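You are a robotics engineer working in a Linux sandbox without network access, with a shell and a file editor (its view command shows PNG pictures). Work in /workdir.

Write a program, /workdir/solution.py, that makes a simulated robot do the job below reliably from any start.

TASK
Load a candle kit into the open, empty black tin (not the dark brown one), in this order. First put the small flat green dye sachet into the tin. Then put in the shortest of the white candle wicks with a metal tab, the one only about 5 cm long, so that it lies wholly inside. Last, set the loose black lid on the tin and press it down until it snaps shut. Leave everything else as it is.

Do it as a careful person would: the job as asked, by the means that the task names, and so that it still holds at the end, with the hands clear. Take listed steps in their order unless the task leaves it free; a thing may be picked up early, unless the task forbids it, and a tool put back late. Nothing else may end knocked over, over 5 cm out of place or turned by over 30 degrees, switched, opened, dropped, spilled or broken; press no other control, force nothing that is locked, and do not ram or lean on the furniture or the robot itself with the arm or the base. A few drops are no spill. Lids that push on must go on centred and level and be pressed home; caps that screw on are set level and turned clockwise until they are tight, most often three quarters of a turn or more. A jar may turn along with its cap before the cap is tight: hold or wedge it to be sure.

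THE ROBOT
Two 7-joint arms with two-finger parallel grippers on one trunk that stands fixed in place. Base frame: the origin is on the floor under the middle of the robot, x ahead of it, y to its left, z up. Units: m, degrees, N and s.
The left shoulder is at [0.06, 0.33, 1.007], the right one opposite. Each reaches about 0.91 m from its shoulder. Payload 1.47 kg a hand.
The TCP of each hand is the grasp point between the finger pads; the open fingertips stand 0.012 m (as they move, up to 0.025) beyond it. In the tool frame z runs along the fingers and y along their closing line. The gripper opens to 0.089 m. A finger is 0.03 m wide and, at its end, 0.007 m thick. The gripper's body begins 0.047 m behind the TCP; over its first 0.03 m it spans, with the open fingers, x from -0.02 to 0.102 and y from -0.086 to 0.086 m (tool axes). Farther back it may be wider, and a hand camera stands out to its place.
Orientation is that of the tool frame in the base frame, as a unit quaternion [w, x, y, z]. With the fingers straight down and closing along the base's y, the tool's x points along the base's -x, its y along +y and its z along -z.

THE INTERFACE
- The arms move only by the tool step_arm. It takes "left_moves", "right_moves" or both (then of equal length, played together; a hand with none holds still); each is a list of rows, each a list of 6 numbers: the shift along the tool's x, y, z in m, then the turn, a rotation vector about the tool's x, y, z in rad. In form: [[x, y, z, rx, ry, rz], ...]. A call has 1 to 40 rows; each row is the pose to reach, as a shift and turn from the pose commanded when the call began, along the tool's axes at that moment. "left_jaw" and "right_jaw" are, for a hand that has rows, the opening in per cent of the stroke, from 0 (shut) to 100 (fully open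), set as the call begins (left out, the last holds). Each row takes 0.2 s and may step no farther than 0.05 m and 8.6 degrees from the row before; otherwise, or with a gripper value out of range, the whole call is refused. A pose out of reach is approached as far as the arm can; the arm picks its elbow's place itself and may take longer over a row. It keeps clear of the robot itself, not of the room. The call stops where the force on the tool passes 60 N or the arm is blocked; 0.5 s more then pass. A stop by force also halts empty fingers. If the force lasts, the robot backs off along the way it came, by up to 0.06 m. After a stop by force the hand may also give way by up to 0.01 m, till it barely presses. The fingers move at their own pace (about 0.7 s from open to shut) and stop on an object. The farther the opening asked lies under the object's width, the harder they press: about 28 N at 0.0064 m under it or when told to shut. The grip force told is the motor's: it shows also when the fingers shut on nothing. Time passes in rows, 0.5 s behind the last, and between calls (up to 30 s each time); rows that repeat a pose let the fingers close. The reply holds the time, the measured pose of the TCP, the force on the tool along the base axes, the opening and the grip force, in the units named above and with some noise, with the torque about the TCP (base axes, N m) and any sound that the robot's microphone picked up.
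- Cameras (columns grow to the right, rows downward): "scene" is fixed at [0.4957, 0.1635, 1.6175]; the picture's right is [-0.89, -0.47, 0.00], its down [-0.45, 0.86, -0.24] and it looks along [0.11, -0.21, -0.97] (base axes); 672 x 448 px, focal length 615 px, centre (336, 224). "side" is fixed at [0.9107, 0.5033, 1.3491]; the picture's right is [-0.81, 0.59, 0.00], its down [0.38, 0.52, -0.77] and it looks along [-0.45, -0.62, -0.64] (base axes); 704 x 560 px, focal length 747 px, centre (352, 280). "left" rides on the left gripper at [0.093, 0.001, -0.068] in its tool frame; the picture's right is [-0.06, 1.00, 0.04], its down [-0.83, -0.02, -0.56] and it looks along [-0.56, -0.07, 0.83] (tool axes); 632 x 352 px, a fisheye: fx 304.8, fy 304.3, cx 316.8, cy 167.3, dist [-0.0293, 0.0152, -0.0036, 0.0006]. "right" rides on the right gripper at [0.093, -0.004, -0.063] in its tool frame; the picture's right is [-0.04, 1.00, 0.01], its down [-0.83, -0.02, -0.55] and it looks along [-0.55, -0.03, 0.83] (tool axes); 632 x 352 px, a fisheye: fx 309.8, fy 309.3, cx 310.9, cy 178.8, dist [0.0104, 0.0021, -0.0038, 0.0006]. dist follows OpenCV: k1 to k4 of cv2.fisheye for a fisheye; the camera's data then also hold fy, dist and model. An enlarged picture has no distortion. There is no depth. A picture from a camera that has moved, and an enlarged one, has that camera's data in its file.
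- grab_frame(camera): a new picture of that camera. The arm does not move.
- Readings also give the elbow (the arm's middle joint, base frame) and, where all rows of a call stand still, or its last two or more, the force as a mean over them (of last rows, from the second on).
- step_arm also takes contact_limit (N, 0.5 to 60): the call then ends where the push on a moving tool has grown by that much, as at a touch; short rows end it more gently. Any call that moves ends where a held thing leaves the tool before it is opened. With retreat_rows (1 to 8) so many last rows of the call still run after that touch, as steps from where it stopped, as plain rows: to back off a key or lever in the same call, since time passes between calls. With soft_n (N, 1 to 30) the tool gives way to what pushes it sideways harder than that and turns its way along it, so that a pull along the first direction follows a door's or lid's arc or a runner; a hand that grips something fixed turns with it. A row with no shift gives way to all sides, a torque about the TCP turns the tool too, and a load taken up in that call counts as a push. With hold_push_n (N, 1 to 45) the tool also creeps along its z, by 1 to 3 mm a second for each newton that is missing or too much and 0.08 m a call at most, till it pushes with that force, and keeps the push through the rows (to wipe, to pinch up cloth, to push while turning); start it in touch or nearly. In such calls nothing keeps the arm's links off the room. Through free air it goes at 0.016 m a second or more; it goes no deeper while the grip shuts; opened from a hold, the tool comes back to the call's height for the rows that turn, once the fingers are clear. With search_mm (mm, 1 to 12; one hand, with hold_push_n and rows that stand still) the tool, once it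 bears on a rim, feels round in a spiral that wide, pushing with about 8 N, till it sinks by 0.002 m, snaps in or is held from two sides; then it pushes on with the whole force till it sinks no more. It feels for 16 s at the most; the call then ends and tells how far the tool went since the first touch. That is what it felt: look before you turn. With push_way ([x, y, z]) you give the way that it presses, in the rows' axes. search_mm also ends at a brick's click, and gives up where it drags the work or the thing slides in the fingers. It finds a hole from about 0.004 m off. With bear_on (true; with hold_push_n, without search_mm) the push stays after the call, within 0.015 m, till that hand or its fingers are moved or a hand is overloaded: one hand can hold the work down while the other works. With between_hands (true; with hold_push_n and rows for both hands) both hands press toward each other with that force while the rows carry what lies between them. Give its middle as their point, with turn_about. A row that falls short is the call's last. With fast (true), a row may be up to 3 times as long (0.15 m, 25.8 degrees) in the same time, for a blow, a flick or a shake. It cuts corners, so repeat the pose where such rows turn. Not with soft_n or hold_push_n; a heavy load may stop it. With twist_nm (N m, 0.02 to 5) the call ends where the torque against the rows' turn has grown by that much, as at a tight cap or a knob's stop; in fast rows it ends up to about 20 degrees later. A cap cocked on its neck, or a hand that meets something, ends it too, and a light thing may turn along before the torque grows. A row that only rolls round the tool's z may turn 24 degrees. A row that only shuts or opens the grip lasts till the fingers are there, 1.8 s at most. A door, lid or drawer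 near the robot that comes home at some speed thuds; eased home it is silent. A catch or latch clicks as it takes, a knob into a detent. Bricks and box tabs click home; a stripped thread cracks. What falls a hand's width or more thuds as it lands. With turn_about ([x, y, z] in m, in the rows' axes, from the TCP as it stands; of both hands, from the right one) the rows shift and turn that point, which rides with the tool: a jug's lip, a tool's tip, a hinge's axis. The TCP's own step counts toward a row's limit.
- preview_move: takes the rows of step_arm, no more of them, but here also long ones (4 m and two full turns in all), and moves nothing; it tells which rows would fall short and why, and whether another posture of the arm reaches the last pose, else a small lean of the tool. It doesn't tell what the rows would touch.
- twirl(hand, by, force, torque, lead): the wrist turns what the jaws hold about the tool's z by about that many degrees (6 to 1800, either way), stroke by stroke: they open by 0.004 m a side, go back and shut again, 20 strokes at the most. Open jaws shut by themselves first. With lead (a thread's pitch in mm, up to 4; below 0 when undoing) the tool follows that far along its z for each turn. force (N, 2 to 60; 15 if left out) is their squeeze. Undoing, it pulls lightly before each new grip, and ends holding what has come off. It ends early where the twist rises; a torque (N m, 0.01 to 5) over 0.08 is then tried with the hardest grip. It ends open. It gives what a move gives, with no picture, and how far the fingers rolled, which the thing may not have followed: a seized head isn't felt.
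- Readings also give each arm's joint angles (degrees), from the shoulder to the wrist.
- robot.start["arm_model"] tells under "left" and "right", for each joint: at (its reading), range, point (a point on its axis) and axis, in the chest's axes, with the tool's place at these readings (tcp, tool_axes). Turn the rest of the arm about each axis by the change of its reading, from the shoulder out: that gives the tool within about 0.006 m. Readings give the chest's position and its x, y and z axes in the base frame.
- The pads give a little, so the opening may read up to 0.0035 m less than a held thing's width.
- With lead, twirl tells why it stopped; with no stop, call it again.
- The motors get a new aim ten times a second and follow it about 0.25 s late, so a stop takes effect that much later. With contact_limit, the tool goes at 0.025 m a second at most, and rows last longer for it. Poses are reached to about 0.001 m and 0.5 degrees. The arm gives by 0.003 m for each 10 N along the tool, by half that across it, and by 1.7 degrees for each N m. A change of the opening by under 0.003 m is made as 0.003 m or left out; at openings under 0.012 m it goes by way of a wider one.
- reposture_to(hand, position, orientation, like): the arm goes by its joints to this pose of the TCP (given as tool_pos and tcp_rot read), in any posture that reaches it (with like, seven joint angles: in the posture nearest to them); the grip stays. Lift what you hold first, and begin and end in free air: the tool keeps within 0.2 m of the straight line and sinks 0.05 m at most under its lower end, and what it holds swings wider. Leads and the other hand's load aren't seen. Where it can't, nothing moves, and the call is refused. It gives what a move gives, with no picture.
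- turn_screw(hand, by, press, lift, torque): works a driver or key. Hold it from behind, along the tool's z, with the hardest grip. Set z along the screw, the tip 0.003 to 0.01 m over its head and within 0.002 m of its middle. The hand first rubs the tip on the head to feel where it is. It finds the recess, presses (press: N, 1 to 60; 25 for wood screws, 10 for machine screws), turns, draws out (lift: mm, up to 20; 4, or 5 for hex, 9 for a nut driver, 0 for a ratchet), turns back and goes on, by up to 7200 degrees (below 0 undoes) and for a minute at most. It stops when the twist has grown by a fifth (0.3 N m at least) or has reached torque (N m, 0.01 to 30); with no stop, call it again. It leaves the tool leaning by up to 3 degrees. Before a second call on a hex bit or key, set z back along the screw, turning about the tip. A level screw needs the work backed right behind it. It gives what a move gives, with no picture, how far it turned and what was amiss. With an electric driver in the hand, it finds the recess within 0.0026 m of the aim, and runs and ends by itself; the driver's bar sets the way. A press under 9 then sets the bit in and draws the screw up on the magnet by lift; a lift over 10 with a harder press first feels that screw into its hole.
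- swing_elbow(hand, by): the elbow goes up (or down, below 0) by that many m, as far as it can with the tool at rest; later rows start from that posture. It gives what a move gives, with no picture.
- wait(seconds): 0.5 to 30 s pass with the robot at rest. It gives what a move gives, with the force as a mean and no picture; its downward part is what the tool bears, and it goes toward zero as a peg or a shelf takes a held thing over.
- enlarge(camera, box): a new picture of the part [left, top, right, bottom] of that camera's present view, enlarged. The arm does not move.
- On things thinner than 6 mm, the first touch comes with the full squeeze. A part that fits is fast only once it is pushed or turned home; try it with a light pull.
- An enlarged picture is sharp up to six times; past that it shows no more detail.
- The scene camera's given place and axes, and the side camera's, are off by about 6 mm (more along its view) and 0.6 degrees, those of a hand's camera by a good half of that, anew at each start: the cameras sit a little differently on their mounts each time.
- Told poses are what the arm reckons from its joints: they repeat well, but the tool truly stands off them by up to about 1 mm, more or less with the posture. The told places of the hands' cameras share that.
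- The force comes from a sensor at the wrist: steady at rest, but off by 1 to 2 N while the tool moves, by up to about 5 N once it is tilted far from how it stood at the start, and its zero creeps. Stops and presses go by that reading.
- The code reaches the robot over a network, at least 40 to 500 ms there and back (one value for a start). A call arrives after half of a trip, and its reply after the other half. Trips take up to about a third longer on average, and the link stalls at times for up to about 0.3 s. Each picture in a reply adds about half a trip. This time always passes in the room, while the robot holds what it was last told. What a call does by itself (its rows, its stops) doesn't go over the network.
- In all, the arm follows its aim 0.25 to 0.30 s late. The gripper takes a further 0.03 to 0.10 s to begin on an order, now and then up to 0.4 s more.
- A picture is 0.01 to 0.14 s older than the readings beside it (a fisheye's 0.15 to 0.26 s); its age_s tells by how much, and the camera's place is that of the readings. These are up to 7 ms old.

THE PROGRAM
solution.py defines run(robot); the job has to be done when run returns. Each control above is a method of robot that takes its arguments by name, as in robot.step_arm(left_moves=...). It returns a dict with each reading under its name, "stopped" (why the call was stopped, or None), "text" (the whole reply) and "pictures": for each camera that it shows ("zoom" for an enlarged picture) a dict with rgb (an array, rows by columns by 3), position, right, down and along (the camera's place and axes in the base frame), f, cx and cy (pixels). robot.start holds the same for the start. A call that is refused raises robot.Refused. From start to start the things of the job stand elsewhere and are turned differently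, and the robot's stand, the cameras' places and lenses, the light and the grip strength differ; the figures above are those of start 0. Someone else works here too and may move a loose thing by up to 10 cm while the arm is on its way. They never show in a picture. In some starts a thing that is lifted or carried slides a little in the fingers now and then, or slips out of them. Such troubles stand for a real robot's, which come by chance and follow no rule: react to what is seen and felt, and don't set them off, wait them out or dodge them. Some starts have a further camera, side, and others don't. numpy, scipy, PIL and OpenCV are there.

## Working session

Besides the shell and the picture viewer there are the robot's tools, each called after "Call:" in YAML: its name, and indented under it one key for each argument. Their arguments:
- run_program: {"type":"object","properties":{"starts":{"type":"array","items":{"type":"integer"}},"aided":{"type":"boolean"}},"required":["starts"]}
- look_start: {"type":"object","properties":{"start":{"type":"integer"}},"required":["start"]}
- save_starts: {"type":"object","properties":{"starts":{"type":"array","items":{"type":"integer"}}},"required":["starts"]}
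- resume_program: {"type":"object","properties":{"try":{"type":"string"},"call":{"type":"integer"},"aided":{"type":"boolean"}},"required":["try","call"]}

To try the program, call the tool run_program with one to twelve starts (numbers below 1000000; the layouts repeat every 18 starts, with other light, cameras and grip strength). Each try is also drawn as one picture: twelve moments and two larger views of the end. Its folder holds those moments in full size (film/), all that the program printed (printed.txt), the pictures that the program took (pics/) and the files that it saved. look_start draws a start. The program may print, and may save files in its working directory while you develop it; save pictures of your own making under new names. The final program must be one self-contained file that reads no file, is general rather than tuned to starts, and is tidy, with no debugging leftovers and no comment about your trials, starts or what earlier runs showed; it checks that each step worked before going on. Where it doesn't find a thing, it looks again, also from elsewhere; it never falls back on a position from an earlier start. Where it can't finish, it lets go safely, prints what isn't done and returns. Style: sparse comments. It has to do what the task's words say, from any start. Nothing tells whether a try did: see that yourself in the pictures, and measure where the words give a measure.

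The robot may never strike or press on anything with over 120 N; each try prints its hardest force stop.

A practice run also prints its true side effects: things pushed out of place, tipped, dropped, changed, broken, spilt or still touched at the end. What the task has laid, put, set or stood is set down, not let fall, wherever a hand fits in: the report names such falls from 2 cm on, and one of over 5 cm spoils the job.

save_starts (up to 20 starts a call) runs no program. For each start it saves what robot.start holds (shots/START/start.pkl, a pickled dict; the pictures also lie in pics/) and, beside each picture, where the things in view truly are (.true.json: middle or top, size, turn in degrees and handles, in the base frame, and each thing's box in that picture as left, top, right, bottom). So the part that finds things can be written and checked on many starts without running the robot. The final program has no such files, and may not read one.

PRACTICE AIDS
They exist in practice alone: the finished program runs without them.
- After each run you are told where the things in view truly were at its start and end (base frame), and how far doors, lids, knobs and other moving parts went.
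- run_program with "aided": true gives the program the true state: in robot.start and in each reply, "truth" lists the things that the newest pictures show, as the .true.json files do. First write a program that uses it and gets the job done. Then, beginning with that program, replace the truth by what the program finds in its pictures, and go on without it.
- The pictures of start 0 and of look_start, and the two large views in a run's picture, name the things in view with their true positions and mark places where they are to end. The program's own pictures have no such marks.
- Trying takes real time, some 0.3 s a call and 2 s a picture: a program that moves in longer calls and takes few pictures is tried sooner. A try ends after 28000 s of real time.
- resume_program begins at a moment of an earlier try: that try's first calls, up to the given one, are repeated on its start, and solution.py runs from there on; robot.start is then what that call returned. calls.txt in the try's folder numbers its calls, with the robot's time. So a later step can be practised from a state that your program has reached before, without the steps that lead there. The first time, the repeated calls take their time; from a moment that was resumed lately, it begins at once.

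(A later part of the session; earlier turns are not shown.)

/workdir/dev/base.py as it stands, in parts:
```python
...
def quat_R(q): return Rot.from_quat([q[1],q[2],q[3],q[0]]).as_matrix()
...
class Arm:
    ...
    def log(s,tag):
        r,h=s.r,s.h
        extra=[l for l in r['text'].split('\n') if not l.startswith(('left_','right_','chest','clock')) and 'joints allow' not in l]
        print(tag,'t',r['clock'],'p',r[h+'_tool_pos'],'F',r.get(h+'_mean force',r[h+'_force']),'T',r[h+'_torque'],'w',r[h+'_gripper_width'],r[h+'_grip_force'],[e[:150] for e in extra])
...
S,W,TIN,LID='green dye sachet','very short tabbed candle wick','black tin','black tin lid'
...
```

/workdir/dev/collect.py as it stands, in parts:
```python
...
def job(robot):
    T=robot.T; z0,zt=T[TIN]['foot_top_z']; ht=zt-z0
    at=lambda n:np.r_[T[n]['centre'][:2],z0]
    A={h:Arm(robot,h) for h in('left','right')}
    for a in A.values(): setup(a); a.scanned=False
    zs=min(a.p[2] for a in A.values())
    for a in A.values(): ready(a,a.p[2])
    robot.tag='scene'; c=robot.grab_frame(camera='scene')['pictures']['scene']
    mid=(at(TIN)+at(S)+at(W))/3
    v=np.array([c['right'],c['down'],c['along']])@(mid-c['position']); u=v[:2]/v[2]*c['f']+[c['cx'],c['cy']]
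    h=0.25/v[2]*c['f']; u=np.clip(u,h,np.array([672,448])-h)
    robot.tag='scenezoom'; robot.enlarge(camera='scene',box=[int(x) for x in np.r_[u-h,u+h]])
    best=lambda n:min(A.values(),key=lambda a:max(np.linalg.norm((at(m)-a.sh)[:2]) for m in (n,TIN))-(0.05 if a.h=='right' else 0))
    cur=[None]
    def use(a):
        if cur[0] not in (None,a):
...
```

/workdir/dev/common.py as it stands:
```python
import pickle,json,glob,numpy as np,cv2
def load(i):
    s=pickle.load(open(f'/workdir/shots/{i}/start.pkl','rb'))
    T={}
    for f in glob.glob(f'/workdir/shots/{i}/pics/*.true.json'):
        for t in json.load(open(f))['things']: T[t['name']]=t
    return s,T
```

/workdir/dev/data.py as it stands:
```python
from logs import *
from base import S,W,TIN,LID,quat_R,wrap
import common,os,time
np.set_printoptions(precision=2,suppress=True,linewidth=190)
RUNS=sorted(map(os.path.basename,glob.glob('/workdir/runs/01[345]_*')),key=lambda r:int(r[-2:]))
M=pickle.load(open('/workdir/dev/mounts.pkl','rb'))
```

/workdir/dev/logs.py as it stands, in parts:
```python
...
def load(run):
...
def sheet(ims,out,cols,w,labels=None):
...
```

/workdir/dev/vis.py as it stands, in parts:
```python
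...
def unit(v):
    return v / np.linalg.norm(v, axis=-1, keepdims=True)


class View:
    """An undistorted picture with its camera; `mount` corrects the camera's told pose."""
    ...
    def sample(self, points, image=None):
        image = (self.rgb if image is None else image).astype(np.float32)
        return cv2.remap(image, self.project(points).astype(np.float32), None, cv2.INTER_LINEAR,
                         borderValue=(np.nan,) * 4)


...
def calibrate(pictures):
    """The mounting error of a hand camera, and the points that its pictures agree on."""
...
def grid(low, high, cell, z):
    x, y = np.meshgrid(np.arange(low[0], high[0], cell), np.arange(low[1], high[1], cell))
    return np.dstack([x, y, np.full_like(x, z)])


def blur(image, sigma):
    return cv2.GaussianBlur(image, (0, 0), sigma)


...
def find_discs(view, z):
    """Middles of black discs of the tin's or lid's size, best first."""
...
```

```bash
cd /workdir/dev; cat >> vis.py <<'E'


def beyond_outline(view, rays, profile, base, radius, axis=np.array([0, 0, 1.0])):
    """How far each ray passes outside a round body, given as (radius, height) circles in units of its radius."""
    reach = rays / (rays @ axis)[..., None]
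    gaps = []
    for size, height in profile:
        middle = base + axis * height * radius - view.pos
        gaps.append(np.linalg.norm(reach * (middle @ axis) - middle, axis=-1) - size * radius)
    return np.min(gaps, 0)


def fit_round(view, profile, base, radius, spread, band=0.008):
    """Fits a black round body to its outline. `spread` says how far x, y, z, radius and lean may be off."""
    top = base + [0, 0, profile[-1][1] * radius]
    step = 0.5 * np.linalg.norm(top - view.pos) / view.f
    angle = np.linspace(0, 2 * np.pi, 120, endpoint=False)
    out = np.c_[np.cos(angle), np.sin(angle), 0 * angle]
    points = top + out[:, None] * np.arange(radius - band - 0.008, radius + band + 0.012, step)[:, None]
    rays = unit(points - view.pos)
    rise = np.nan_to_num(ndimage.gaussian_filter1d(view.sample(points, view.rgb.max(2)), 2, axis=1, order=1))
    spread = np.r_[spread, spread[-1]]

    def body(x):
        d = x * spread
        return base + d[:3], radius + d[3], unit(np.r_[d[4:], 1])

    x, each = np.zeros(6), np.arange(len(angle))
    for width in (band, band / 2, max(0.0015, 4 * step)):
        near = rise * (np.abs(beyond_outline(view, rays, profile, *body(x))) < width)
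        edge = rays[each, near.argmax(1)][near.max(1) > 3]
        scale = max(width / 8, step)
        x = least_squares(lambda x: np.r_[beyond_outline(view, edge, profile, *body(x)) / scale, x], x, loss="cauchy").x
    miss = beyond_outline(view, edge, profile, *body(x))
    ok = np.abs(miss) < max(0.0005, 2 * step)
    return *body(x), ok.sum() / len(angle), edge[ok], miss[ok].std()
E
cat > t3.py <<'E'
from data import *
from vis import *
PT=[(1,0.8),(0.96,1.1)]; PL=[(1,0.03),(0.97,0.28)]
for name,tags,P0 in ((LID,('look lid','pre lid'),PL),(TIN,('look tin',),PT)):
    D=[]
    for run in RUNS:
        L=load(run); z0=L[0]['T'][TIN]['foot_top_z'][0]; m=M[run,'right'][0]
        E=[next((e for e in L if e['pic'] and e['tag']==t and e['kw']['camera']=='right'),None) for t in tags]
        if E[0] is None or run[-2:] in('46',): continue
        v=View(E[0]['pic'],m); c=find_discs(v,z0+0.02)[0][0]; c[2]=z0
        c,R,_,sh,ed,sd=fit_round(v,P0,c,0.033,[.01,.01,0,.005,0])
        obs=[(v,ed,1)]; info=[(sh,sd*1000)]
        for e in E[1:]+[e for e in L if e['pic'] and e['tag'].startswith('scanz') and e['kw']['camera']=='right']:
            v=View(e['pic'],m); o=fit_round(v,P0,c,R,[.002,.002,.002,.001,0.02],0.003); info.append((o[3],o[5]*1000))
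            if o[3]>0.7: obs.append((v,o[4],0.3 if 'scan' in e['tag'] else 1))
        T=E[0]['T'].get(name)
        print(run[-2:],'R %.2f'%(R*1000),(T['size'],(c-T['centre'])[:2]*1000) if T else '',np.array(info)[:4].ravel())
        D.append((c,R,obs))
    def res(x):
        P=[(1,x[0]),(x[1],x[2])]; o=[]
        for k,(c,R,obs) in enumerate(D):
            y=x[3+4*k:7+4*k]/1000
            o+=[beyond_outline(v,ed,P,c+y[:3],R+y[3])*w/0.0002 for v,ed,w in obs]+[[y[2]/0.0001]]
        return np.concatenate(o)
    o=least_squares(res,np.r_[P0[0][1],P0[1],np.zeros(4*len(D))],loss='soft_l1'); print(name,np.round(o.x[:3],4).tolist(),o.fun.std()); print(o.x[3:].reshape(-1,4).T)
E
python t3.py 2>&1 | grep -v -i 'warn\|ret =\|arrmean'
```

```text
36 R 32.86 ([0.066, 0.065, 0.012], array([-0.08,  0.24])) [1.   0.14 0.91 0.16 0.69 0.2  0.56 0.17]
37 R 32.36 ([0.065, 0.064, 0.012], array([-0.68,  0.37])) [1.   0.16 0.86 0.18 0.97 0.21 0.96 0.18]
38 R 34.73 ([0.07, 0.069, 0.012], array([0.29, 0.29])) [0.99 0.17 0.9  0.16 0.52 0.26 0.21 0.22]
39 R 31.70 ([0.064, 0.063, 0.011], array([-0.21, -0.41])) [0.97 0.15 0.95 0.15 0.99 0.2  0.97 0.17]
40 R 31.39 ([0.063, 0.062, 0.011], array([-0.38,  1.08])) [1.   0.16 0.96 0.17 1.   0.27 1.   0.18]
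41 R 31.33 ([0.063, 0.062, 0.011], array([0.36, 0.56])) [1.   0.16 0.93 0.14 1.   0.23 0.    nan]
42 R 30.98 ([0.063, 0.062, 0.011], array([-0.27,  0.66])) [1.   0.13 0.93 0.15 1.   0.2  0.07 0.35]
43 R 32.59 ([0.066, 0.065, 0.012], array([-0.44,  0.05])) [0.94 0.18 0.92 0.15 0.44 0.35 0.43 0.2 ]
44 R 34.52 ([0.071, 0.07, 0.012], array([-0.99,  1.15])) [0.79 0.06 0.9  0.15 0.98 0.24 0.97 0.22]
45 R 35.82 ([0.073, 0.072, 0.013], array([0.31, 0.22])) [0.97 0.18 0.93 0.16 1.   0.23 0.97 0.18]
47 R 35.23 ([0.071, 0.07, 0.013], array([-0.6 ,  0.77])) [0.95 0.2  0.78 0.17 0.97 0.26 0.97 0.23]
48 R 34.39 ([0.07, 0.069, 0.012], array([0.26, 0.85])) [0.99 0.17 0.92 0.17 1.   0.23 0.97 0.23]
49 R 35.47 ([0.072, 0.071, 0.013], array([-0.94,  0.06])) [0.97 0.2  0.93 0.16 0.53 0.25 0.09 0.21]
50 R 36.27 ([0.073, 0.072, 0.013], array([-0.22,  0.98])) [0.98 0.17 0.88 0.15 0.78 0.24 0.59 0.2 ]
51 R 35.51 ([0.072, 0.071, 0.013], array([-0.  ,  0.84])) [1.   0.19 0.78 0.16 1.   0.21 1.   0.2 ]
52 R 35.88 ([0.073, 0.072, 0.013], array([-0.62,  0.58])) [0.96 0.19 0.89 0.15 0.62 0.3  0.38 0.18]
53 R 31.43 ([0.064, 0.063, 0.011], array([-0.19, -0.83])) [0.93 0.1  0.92 0.15 0.98 0.27 0.77 0.28]
black tin lid [0.0215, 0.9431, 0.3313] 0.7702029897672826
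[[ 0.19 -0.02  0.25 -0.14  0.1  -0.07  0.2   0.3   0.03  0.03  0.1   0.09  0.25  0.5   0.26  0.21 -0.07]
 [-0.09 -0.19 -0.    0.03 -0.13 -0.   -0.28 -0.07  0.09 -0.12 -0.29 -0.4  -0.04 -0.22 -0.41 -0.28  0.12]
 [ 1.8   0.51 -0.05 -0.66  0.05  0.77 -0.01 -0.43 -0.6   0.06 -0.44 -0.44 -0.04  1.17 -0.04  0.54  0.04]
 [-0.05  0.11  0.24  0.17  0.13  0.    0.17  0.27  0.54  0.33  0.38  0.37  0.3   0.02  0.38  0.23  0.39]]
36 R 31.82 ([0.063, 0.063, 0.035], array([ 0.02, -0.47])) [1.   0.04 0.93 0.17 0.97 0.17 1.   0.19]
37 R 31.42 ([0.062, 0.062, 0.035], array([-0.37,  0.15])) [1.   0.03 0.94 0.23 0.93 0.22 1.   0.17]
38 R 33.60 ([0.067, 0.067, 0.037], array([0.99, 0.45])) [1.   0.05 0.92 0.23 0.29 0.2  0.76 0.18]
39 R 30.55 ([0.061, 0.061, 0.034], array([-0.76, -0.16])) [1.   0.03 1.   0.19 1.   0.18 0.97 0.16]
40 R 30.37 ([0.06, 0.06, 0.033], array([-0.08,  0.59])) [1.   0.04 1.   0.17 1.   0.17 1.   0.18]
41 R 30.15 ([0.06, 0.06, 0.033], array([-0.55, -0.13])) [0.99 0.04 0.85 0.2  0.6  0.18 0.83 0.17]
42 R 30.05 ([0.06, 0.06, 0.033], array([-0.72,  0.3 ])) [1.   0.03 0.91 0.17 0.66 0.17 0.94 0.16]
45 R 34.67 ([0.069, 0.069, 0.038], array([0.46, 0.14])) [1.   0.03 0.97 0.19 1.   0.18 0.96 0.16]
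48 R 33.32 ([0.067, 0.067, 0.037], array([0.14, 0.78])) [1.   0.04 0.9  0.2  0.83 0.2  0.82 0.24]
49 R 34.25 ([0.068, 0.068, 0.038], array([ 0.01, -0.1 ])) [1.   0.05 0.93 0.25 0.85 0.23 0.96 0.2 ]
50 R 35.04 ([0.07, 0.07, 0.039], array([0.48, 0.96])) [1.   0.04 0.94 0.2  0.62 0.19 1.   0.19]
51 R 34.27 ([0.069, 0.069, 0.038], array([-0.23,  0.33])) [1.   0.03 0.91 0.17 0.59 0.25 0.9  0.21]
53 R 30.84 ([0.061, 0.061, 0.034], array([-0.24, -0.51])) [0.97 0.03 0.9  0.18 0.79 0.18 0.76 0.18]
black tin [0.7206, 0.942, 1.0566] 0.44339099091545753
[[ 0.12 -0.05  0.12  0.08 -0.02  0.08  0.16 -0.03  0.19  0.08  0.25 -0.09 -0.1 ]
 [-0.01  0.03  0.14  0.1   0.18  0.04  0.09  0.03 -0.13 -0.02 -0.01 -0.08 -0.04]
 [ 0.81 -0.01  0.   -1.2  -0.15  0.01 -0.26  0.27 -0.71  0.   -0.    0.09  0.23]
 [ 0.38  0.44  0.62  0.68  0.45  0.46  0.47  0.7   0.73  0.71  0.65  0.76  0.41]]
```

```bash
cd /workdir/dev; cat > t4.py <<'E'
from data import *
from vis import *
PT=[(1,0.8),(0.958,1.08)]; PL=[(1,0.03),(0.965,0.27),(0.943,0.335)]
for run in RUNS:
    L=load(run); z0=L[0]['T'][TIN]['foot_top_z'][0]; m=M[run,'right'][0]
    g=lambda t:next((e for e in L if e['pic'] and e['tag']==t and e['kw']['camera']=='right'),None)
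    if run[-2:]=='46': continue
    v=View(g('look lid')['pic'],m); c=find_discs(v,z0+0.02)[0][0]; c[2]=z0
    c,R,*_=fit_round(v,PL,c,0.033,[.01,.01,0,.005,0])
    e=g('pre lid'); pose=lambda e:(np.array(e['r']['right_tool_pos']),quat_R(e['r']['right_tcp_rot']))
    v=View(e['pic'],m); K=v.axes@(c-v.pos); out=[]
    for t in ('pre lid','held lid','held2 lid'):
        e=g(t)
        if e is None: continue
        v=View(e['pic'],m); b=v.pos+K@v.axes
        o=fit_round(v,PL,b,R,[.004,.004,.003,0,0.05]); u=unit(pose(e)[1][:,0]*[1,1,0]); Z=np.array([u,np.cross([0,0,1],u),[0,0,1]])
        out+=['|',Z@(o[0]-b)*1000,np.degrees(Z@o[2])[:2].round(1),'%.2f'%o[3]]
    e=g('near lid')
    if e:
        v=View(g('look tin with wick')['pic'],M[run,g('look tin with wick')['kw']['camera']][0]); t0=np.r_[e['T'][TIN]['centre'][:2],z0]
        t1,Rt,*_=fit_round(v,PT,t0,0.033,[.01,.01,0,.005,0]); o=fit_round(View(e['pic'],m),PT,t1,Rt,[.01,.01,0,.001,0])
        out+=['tin',g('look tin with wick')['kw']['camera'][0],(o[0]-t1)[:2]*1000,'%.2f %.2f'%((o[1]-Rt)*1000,o[3])]
    print(run[-2:],*out)
E
python t4.py 2>&1 | grep -v -i 'warn\|ret =\|arrmean'
```

```text
36 | [-0.21 -0.3   0.64] [ 0.7 -0.3] 0.94 | [ 0.01 -0.47  0.9 ] [-0.7 -0.1] 0.89 | [-0.12 -0.51  0.44] [0. 0.] 0.48 tin r [0.04 0.  ] 0.19 1.00
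Traceback (most recent call last):
  File "/workdir/dev/t4.py", line 20, in <module>
    v=View(g('look tin with wick')['pic'],M[run,g('look tin with wick')['kw']['camera']][0]); t0=np.r_[e['T'][TIN]['centre'][:2],z0]
           ~~~~~~~~~~~~~~~~~~~~~~~^^^^^^^
TypeError: 'NoneType' object is not subscriptable
```

```bash
cd /workdir/dev; sed -i "s/and e\['tag'\]==t and e\['kw'\]\['camera'\]=='right')/and e['tag']==t)/" t4.py; python t4.py 2>&1 | grep -v -i 'warn\|ret =\|arrmean'
```

```text
36 | [-0.21 -0.3   0.64] [ 0.7 -0.3] 0.94 | [ 0.01 -0.47  0.9 ] [-0.7 -0.1] 0.89 | [-0.12 -0.51  0.44] [0. 0.] 0.48 tin r [0.04 0.  ] 0.19 1.00
37 | [-0.07 -0.26  0.23] [ 0.8 -0.3] 0.87 | [ 0.22 -1.15  1.67] [-0.4  0.2] 0.82 | [-0.01 -1.36  0.63] [0.3 2. ] 0.54 tin l [ 0.45 -0.11] 0.25 1.00
38 | [ 0.19 -0.16 -0.39] [ 0.4 -0.3] 0.93 | [ 0.39 -0.37  0.13] [-0.7  0.1] 0.86 | [ 0.34 -0.5  -0.6 ] [-0.7  2.6] 0.66 tin r [-0.34  0.04] 0.04 1.00
39 | [-0.33  0.08 -1.1 ] [0.5 0. ] 0.97 | [-0.04  0.12 -0.71] [-0.6 -0.3] 0.92 | [-0.53 -0.35 -2.17] [ 4.  -4.8] 0.53 tin r [-0.14 -0.06] 0.04 1.00
40 | [ 0.12 -0.29 -0.17] [ 0.6 -0. ] 0.95 | [ 1.46 -1.2   0.56] [-0.7 -0.2] 0.89 | [ 1.27 -1.41  0.11] [ 0.4 -1.6] 0.53 tin r [-0.42 -0.14] 0.06 1.00
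41 | [-0.55 -0.03 -0.17] [ 0.6 -0.1] 0.97 | [-0.35  0.57  0.63] [0.2 1.7] 0.55
42 | [ 0.07 -0.69  0.12] [ 0.7 -0.1] 0.96 | [ 0.2  -0.85  0.27] [-0.3 -0.3] 0.85 | [ 0.26 -0.85  0.66] [-1.4 -2.4] 0.79 tin r [-0.14 -0.09] 0.06 1.00
43 | [ 0.41 -0.33 -0.19] [ 0.7 -0.5] 0.94 | [0.68 0.25 0.32] [-0.1  0.7] 0.54
44 | [ 0.63 -0.22  0.7 ] [ 0.4 -0.4] 0.95 | [ 0.89 -1.44  0.67] [-0.3  0.7] 0.86 | [ 0.78 -1.71 -0.21] [1.2 1.8] 0.62 tin l [-1.55 -0.07] 0.05 1.00
45 | [ 0.17 -0.36  0.17] [ 0.7 -0.3] 0.95 | [ 0.39 -0.75  0.32] [-0.1  0.3] 0.86 | [ 0.46 -0.82  0.12] [-1.1  3.2] 0.69 tin r [ 0.06 -0.24] 0.19 1.00
47 | [ 0.23 -0.52 -0.12] [ 0.5 -0.6] 0.82 | [ 0.42 -0.37  0.61] [0.8 2.9] 0.55
48 | [ 0.27 -0.57  0.02] [ 0.6 -0.1] 0.93 | [ 0.48 -0.12  0.3 ] [-0.2  0.4] 0.91 | [ 0.45 -0.09  0.23] [-0.1  0.5] 0.89 tin r [-0.28 -0.26] 0.05 1.00
49 | [ 0.29  0.14 -0.23] [ 0.4 -0. ] 0.97 | [ 0.41 -0.54 -0.04] [-0.2 -0.4] 0.80 | [ 0.41 -0.52 -0.04] [-0.5 -0.2] 0.89 tin r [-0.14  0.1 ] 0.09 0.95
50 | [ 0.03 -0.55  0.08] [ 0.5 -0.1] 0.94 | [ 0.2  -0.67  0.18] [-0.6  1.1] 0.88 | [ 0.12 -0.88 -0.61] [0.2 2. ] 0.55 tin r [-0.22 -0.05] 0.16 1.00
51 | [ 0.72 -0.49  0.19] [ 0.5 -0.2] 0.82 | [ 1.46  0.07 -0.91] [-1.6  3.3] 0.79 | [ 2.91 -0.17 -0.74] [-0.5  0.2] 0.89 tin r [-0.18  0.12] 0.16 0.99
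52 | [ 0.07 -0.48  0.25] [0.6 0. ] 0.93 | [ 0.97 -1.11  0.29] [0.2 0.5] 0.88 | [-0.91 -1.49  1.96] [25.5 -5.9] 0.42 tin l [-1.47 -0.09] 0.91 0.93
53 | [0.72 0.18 1.4 ] [ 1.1 -0.4] 0.93 | [1.04 0.79 1.98] [-0.2 -0.2] 0.90 | [1.1  1.05 1.4 ] [-0.1 -1.2] 0.87 tin r [-0.23  0.2 ] -0.03 1.00
```

```bash
cd /workdir/dev; cat >> vis.py <<'E'


def relief(views, middle, heights):
    """Points on the edges and markings that the views agree on, swept over the given heights."""
    details = []
    for view in views:
        image = np.log(view.rgb.astype(np.float32) + 25)
        detail = blur(image, 0.8) - blur(image, 2.5)
        detail /= np.sqrt(blur((detail ** 2).sum(2), 4) + 0.012 ** 2)[..., None]
        detail[fingers_in(view)] = np.nan
        details.append(detail)
    points, agreement = grid(middle - 0.26, middle + 0.26, 0.0013, 0), []
    for points[..., 2] in heights:
        samples = np.array([view.sample(points, detail) for view, detail in zip(views, details)])
        count = np.isfinite(samples[..., 0]).sum(0)
        samples[~np.isfinite(samples)] = 0
        own = np.einsum("vijc,vijc->ij", samples, samples)
        total = samples.sum(0)
        shared = np.einsum("ijc,ijc->ij", total, total) - own
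        agreement.append(blur(shared, 2.5)[::2, ::2] / ((count - 1).clip(2) * (blur(own, 2.5) + 0.15 * count.clip(4)))[::2, ::2])
    agreement = np.array(agreement)
    level, row, column = np.nonzero((agreement > 0.45) & (agreement >= ndimage.maximum_filter1d(agreement, 15, axis=0)))
    return np.c_[points[2 * row, 2 * column, :2], heights[level]]


def fingers_in(view):
    rows, columns = np.indices(view.rgb.shape[:2])
    across, below = np.abs(columns - view.centre[0]) / view.f, (rows - view.centre[1]) / view.f
    return (below > 0.15) & (across > 0.25)
E
cat > t5.py <<'E'
from data import *
from vis import *
ims=[];lab=[]
for run in RUNS:
    L=load(run); z0=L[0]['T'][TIN]['foot_top_z'][0]; h='right'; m,pts=M[run,h]
    V=[View(e['pic'],m) for e in L if e['pic'] and e['tag'].startswith('scanz') and e['kw'].get('camera')==h]
    mid=np.mean([v.pos for v in V],0); t=time.time()
    P=relief(V,mid,z0+np.arange(-0.01,0.11,0.002)); 
    g=grid(mid-.26,mid+.26,0.001,z0); im=np.nan_to_num(V[3].sample(g)).mean(2)[...,None].repeat(3,2).astype(np.uint8)//2
    col=cv2.applyColorMap(np.clip((P[:,2]-z0+0.01)/0.11*255,0,255).astype(np.uint8)[None],cv2.COLORMAP_JET)[0][:,::-1]
    for p,c in zip(P,col): cv2.circle(im,tuple(((p[:2]-mid[:2]+.26)*1000).astype(int).tolist()),1,c.tolist(),-1)
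    ims.append(im); lab.append(run[-2:]); print(run[-2:],len(P),'%.1fs'%(time.time()-t),np.histogram((P[:,2]-z0)*1000,np.arange(-7,12,2))[0])
sheet([ims[i] for i in (0,1,3,5,8,9,11,12,13,14,15,17)],'m1.png',4,490,[lab[i] for i in (0,1,3,5,8,9,11,12,13,14,15,17)])
E
python t5.py
```

```text
36 9338 3.3s [ 274  160  213 1720 1816  868  684  346  258]
37 15078 3.4s [ 227  207 1028 3609 1630  954  815  456  338]
38 6133 3.4s [175 151 302 920 878 608 203  92  39]
39 14125 3.2s [ 282  442 3961 2286  987  708  516  468  211]
40 8146 3.2s [ 343  201  351 1430  975  599  295  213  219]
41 8350 3.4s [ 321  140  363 2261  923  401  357  207   24]
42 7578 3.5s [ 310  147  430 1951  775  590  125   60   40]
43 8208 3.7s [ 336  194  571 1373  442  586  292  128   69]
44 11369 3.5s [ 248  309 1070 1573  800  627  641  355  383]
45 12780 3.4s [ 132  153  304 1618 2596 1084  557  447  369]
46 7216 3.2s [260 163 215 871 907 643 357 120 241]
47 14302 3.1s [ 194  275 1706 3379 1021  688  894  486  407]
48 10424 3.2s [  96  160 1472 2722  970  627  269  240  275]
49 10565 3.4s [  47  126  561 2334  941  584  235  179  164]
50 5922 3.2s [248 165 214 609 693 649 457 281 125]
51 7622 3.6s [  44   88  387 1629 1129  278  220  171  236]
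52 3911 3.5s [223  98 114 777 686 384 205 239  74]
53 6585 3.3s [233 204 161 540 873 660 432 214 138]
```

View /workdir/pics/m1.png

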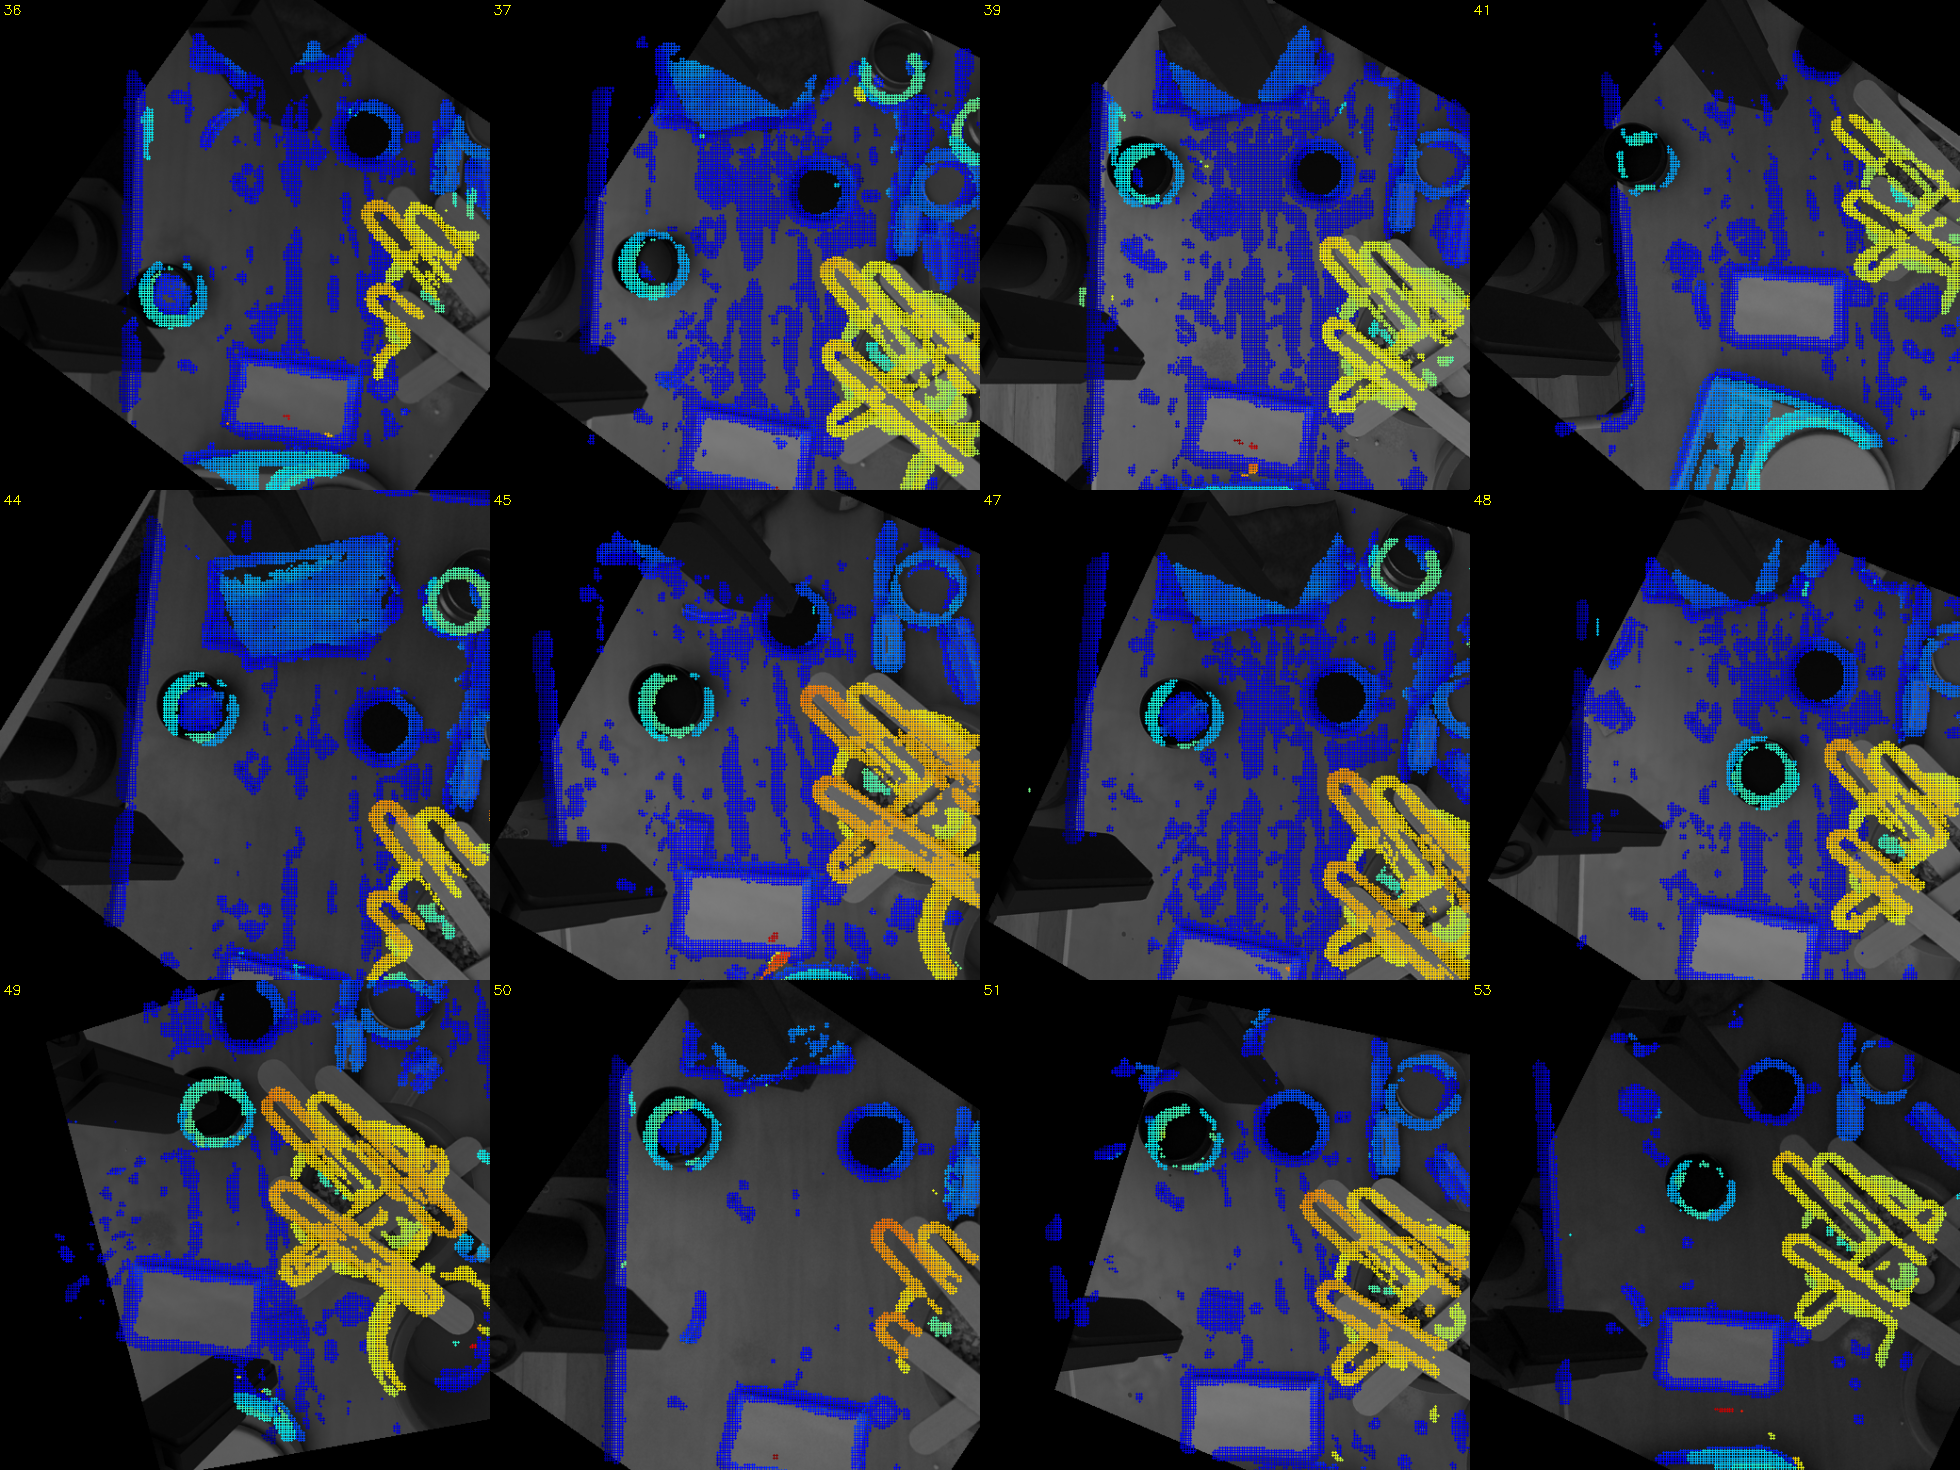

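```bash
cd /workdir/dev; cat >> vis.py <<'E'


def undistort(picture):
    if "dist" not in picture:
        return picture
    lens = np.array([[picture["f"], 0, picture["cx"] - 0.5], [0, picture["fy"], picture["cy"] - 0.5], [0, 0, 1]])
    flat = np.array([[330.0, 0, 399.5], [0, 330, 239.5], [0, 0, 1]])
    maps = cv2.fisheye.initUndistortRectifyMap(lens, np.array(picture["dist"], float), np.eye(3), flat, (800, 480), cv2.CV_32FC1)
    rgb = cv2.remap(picture["rgb"], *maps, cv2.INTER_CUBIC, borderMode=cv2.BORDER_REPLICATE)
    rows, columns = np.indices(rgb.shape[:2])
    across, below = np.abs(columns - 399.5) / 330, (rows - 239.5) / 330
    fingers = (below > 0.1) & (across > 0.24) & (across < 0.42 + 0.9 * below)
    hidden = fingers | (maps[1] < 0) | (maps[1] > len(picture["rgb"]) - 1)
    return dict(picture, rgb=rgb, f=330.0, cx=400, cy=240, hidden=hidden)


def fingers_in(view):
    return view.picture["hidden"]
E
cat > t5.py <<'E'
from data import *
from vis import *
ims=[];lab=[];M2={};U=[]
PT=[(1,0.8),(0.958,1.08)]
for run in RUNS:
  L=load(run); z0=L[0]['T'][TIN]['foot_top_z'][0]
  for h in ('left','right'):
    if (run,h) not in M: continue
    m0,pts=M[run,h]
    P=[undistort(e['pic']) for e in L if e['pic'] and e['tag'].startswith('scan') and e['call']=='grab_frame' and e['kw'].get('camera')==h]
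    m,pts=M2[run,h]=calibrate(P); V=[View(p,m) for p in P]
    u=P[1]['rgb'].copy(); u[P[1]['hidden'],1]=128; U.append(u)
    e=next(e for e in L if e['pic'] and e['tag'] in('look tin','near lid','look lid') and e['kw']['camera']==h); n=LID if e['tag']=='look lid' else TIN; c=np.r_[e['T'][n]['centre'][:2],z0]
    err=[(fit_round(View(e['pic'],k),PT,c,0.033,[.01,.01,0,.005,0])[0]-c)[:2]*1000 for k in (m0,m)]
    mid=np.mean([v.pos for v in V],0); t=time.time()
    P=relief(V,mid,z0+np.arange(-0.01,0.11,0.002)); 
    g=grid(mid-.26,mid+.26,0.001,z0); im=np.nan_to_num(V[3].sample(g)).mean(2)[...,None].repeat(3,2).astype(np.uint8)//2
    col=cv2.applyColorMap(np.clip((P[:,2]-z0+0.01)/0.11*255,0,255).astype(np.uint8)[None],cv2.COLORMAP_JET)[0][:,::-1]
    for p,c in zip(P,col): cv2.circle(im,tuple(((p[:2]-mid[:2]+.26)*1000).astype(int).tolist()),1,c.tolist(),-1)
    if h=='right': ims.append(im); lab.append(run[-2:])
    print(run[-2:],h[0],len(pts),(m-m0)[:3]*1000,np.degrees(m-m0)[3:],*err,np.histogram((P[:,2]-z0)*1000,np.arange(-5,8,2))[0])
pickle.dump(M2,open('mounts2.pkl','wb'))
I=(0,5,9,13,14,15,16,17)
sheet([ims[i] for i in I]+U[::7],'m1.png',4,400)
E
python t5.py
```

```text
36 l 140 [0.42 0.02 0.29] [0.06 0.01 0.01] [1.03 0.53] [0.64 0.27] [ 274  318 1082 4373 1637  982]
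36 r 58 [0.43 0.96 0.35] [-0.12  0.02 -0.01] [ 0.04 -0.48] [-0.14 -1.12] [ 317  559 2053 2268 1002 1040]
37 l 210 [ 0.03 -0.52  0.06] [ 0.11 -0.03 -0.07] [-1.08  0.43] [-1.05  0.22] [1172 2609 3368 1845 1258  898]
37 r 126 [ 0.39  0.19 -0.24] [0.02 0.02 0.03] [-0.38  0.19] [-0.4  -0.22] [ 509 1434 3102 1896 1063 1014]
38 r 77 [ 1.02  0.76 -0.67] [-0.06  0.08 -0.06] [1.01 0.48] [ 0.85 -0.4 ] [ 289  519 1014 1141  673  527]
39 r 113 [ 0.34  0.45 -0.13] [-0.05  0.    0.03] [-0.74 -0.15] [-0.81 -0.56] [ 787 3806 2945 1262  946  701]
40 r 74 [0.36 0.63 0.47] [-0.07 -0.   -0.04] [-0.08  0.68] [-0.25  0.12] [ 264  576 1273  873  752  458]
41 l 127 [ 0.01  0.15 -0.11] [ 0.03 -0.02 -0.05] [-0.37 -0.6 ] [-0.61 -0.53] [ 341  415 1064  739  677  579]
41 r 107 [ 0.47  0.27 -0.32] [0.02 0.02 0.02] [-0.54 -0.09] [-0.57 -0.61] [ 372  892 2803 1920  660  463]
42 r 85 [0.86 0.39 0.03] [-0.04  0.12  0.  ] [-0.64  0.35] [-0.65 -0.17] [ 385 1506 2194 1014  767  666]
43 l 119 [ 0.49  0.87 -0.33] [-0.04  0.04  0.  ] [0.44 0.12] [-0.37  0.03] [ 356  472  946 1073  806  650]
43 r 89 [-0.56 -0.43  0.56] [ 0.04 -0.1  -0.02] [-0.6  -0.05] [-0.49  0.25] [ 456 1229  714  532  621  327]
44 l 200 [ 0.4   0.44 -0.17] [ 0.01  0.02 -0.04] [0.01 0.29] [-0.55  0.24] [ 590 1764 2947 1698  864  655]
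44 r 122 [ 0.58  0.7  -0.29] [-0.05  0.04  0.  ] [-1.03  1.11] [-1.24  0.48] [ 278  686 1574 1010  735  703]
45 r 87 [ 0.63  1.11 -0.12] [-0.11  0.02  0.04] [0.46 0.14] [ 0.06 -0.67] [ 307  562 1655 2733 1241  815]
46 r 92 [ 0.3  -0.    0.27] [ 0.04  0.04 -0.  ] [0.71 0.13] [ 0.64 -0.1 ] [ 259  531 1105  874  626  615]
47 l 166 [ 0.23 -0.29 -0.02] [0.06 0.01 0.04] [-1.12 -0.22] [-1.16 -0.4 ] [ 730 1490 2395 1574  864  675]
47 r 85 [1.18 1.49 0.02] [-0.15  0.1   0.03] [-0.55  0.53] [-1.25 -0.58] [ 393 1130 3194 1756  980 1011]
48 r 97 [ 0.63  0.6  -0.51] [-0.05  0.06  0.  ] [0.15 0.77] [-0.05  0.17] [ 328 1309 3074 1316  804  636]
49 r 91 [ 0.86  0.58 -0.24] [-0.05  0.1   0.05] [ 0.04 -0.09] [-0.52 -0.37] [ 286  795 2598 1302  679  608]
50 l 132 [0.34 0.72 0.33] [-0.04  0.01 -0.02] [0.87 0.45] [0.25 0.66] [ 263  713 2200 1978  862  605]
50 r 70 [0.34 0.62 0.55] [-0.06  0.01 -0.04] [0.51 0.96] [0.24 0.46] [239 346 803 867 665 712]
51 r 71 [ 0.6   0.75 -0.4 ] [-0.08  0.06 -0.02] [-0.24  0.32] [-0.63 -0.16] [ 165  576 1792 1212  640  550]
52 l 130 [ 0.38  0.72 -0.04] [-0.07  0.02  0.  ] [1.23 0.2 ] [0.71 0.19] [ 319 1101 3902 2342 1007  894]
52 r 87 [-0.18  0.37  0.22] [ 0.01 -0.06 -0.04] [-0.79  0.83] [-1.14  0.6 ] [193 253 884 636 507 483]
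53 r 51 [0.49 1.14 0.28] [-0.16  0.05 -0.01] [-0.24 -0.53] [-0.65 -1.05] [189 302 857 904 631 746]
```

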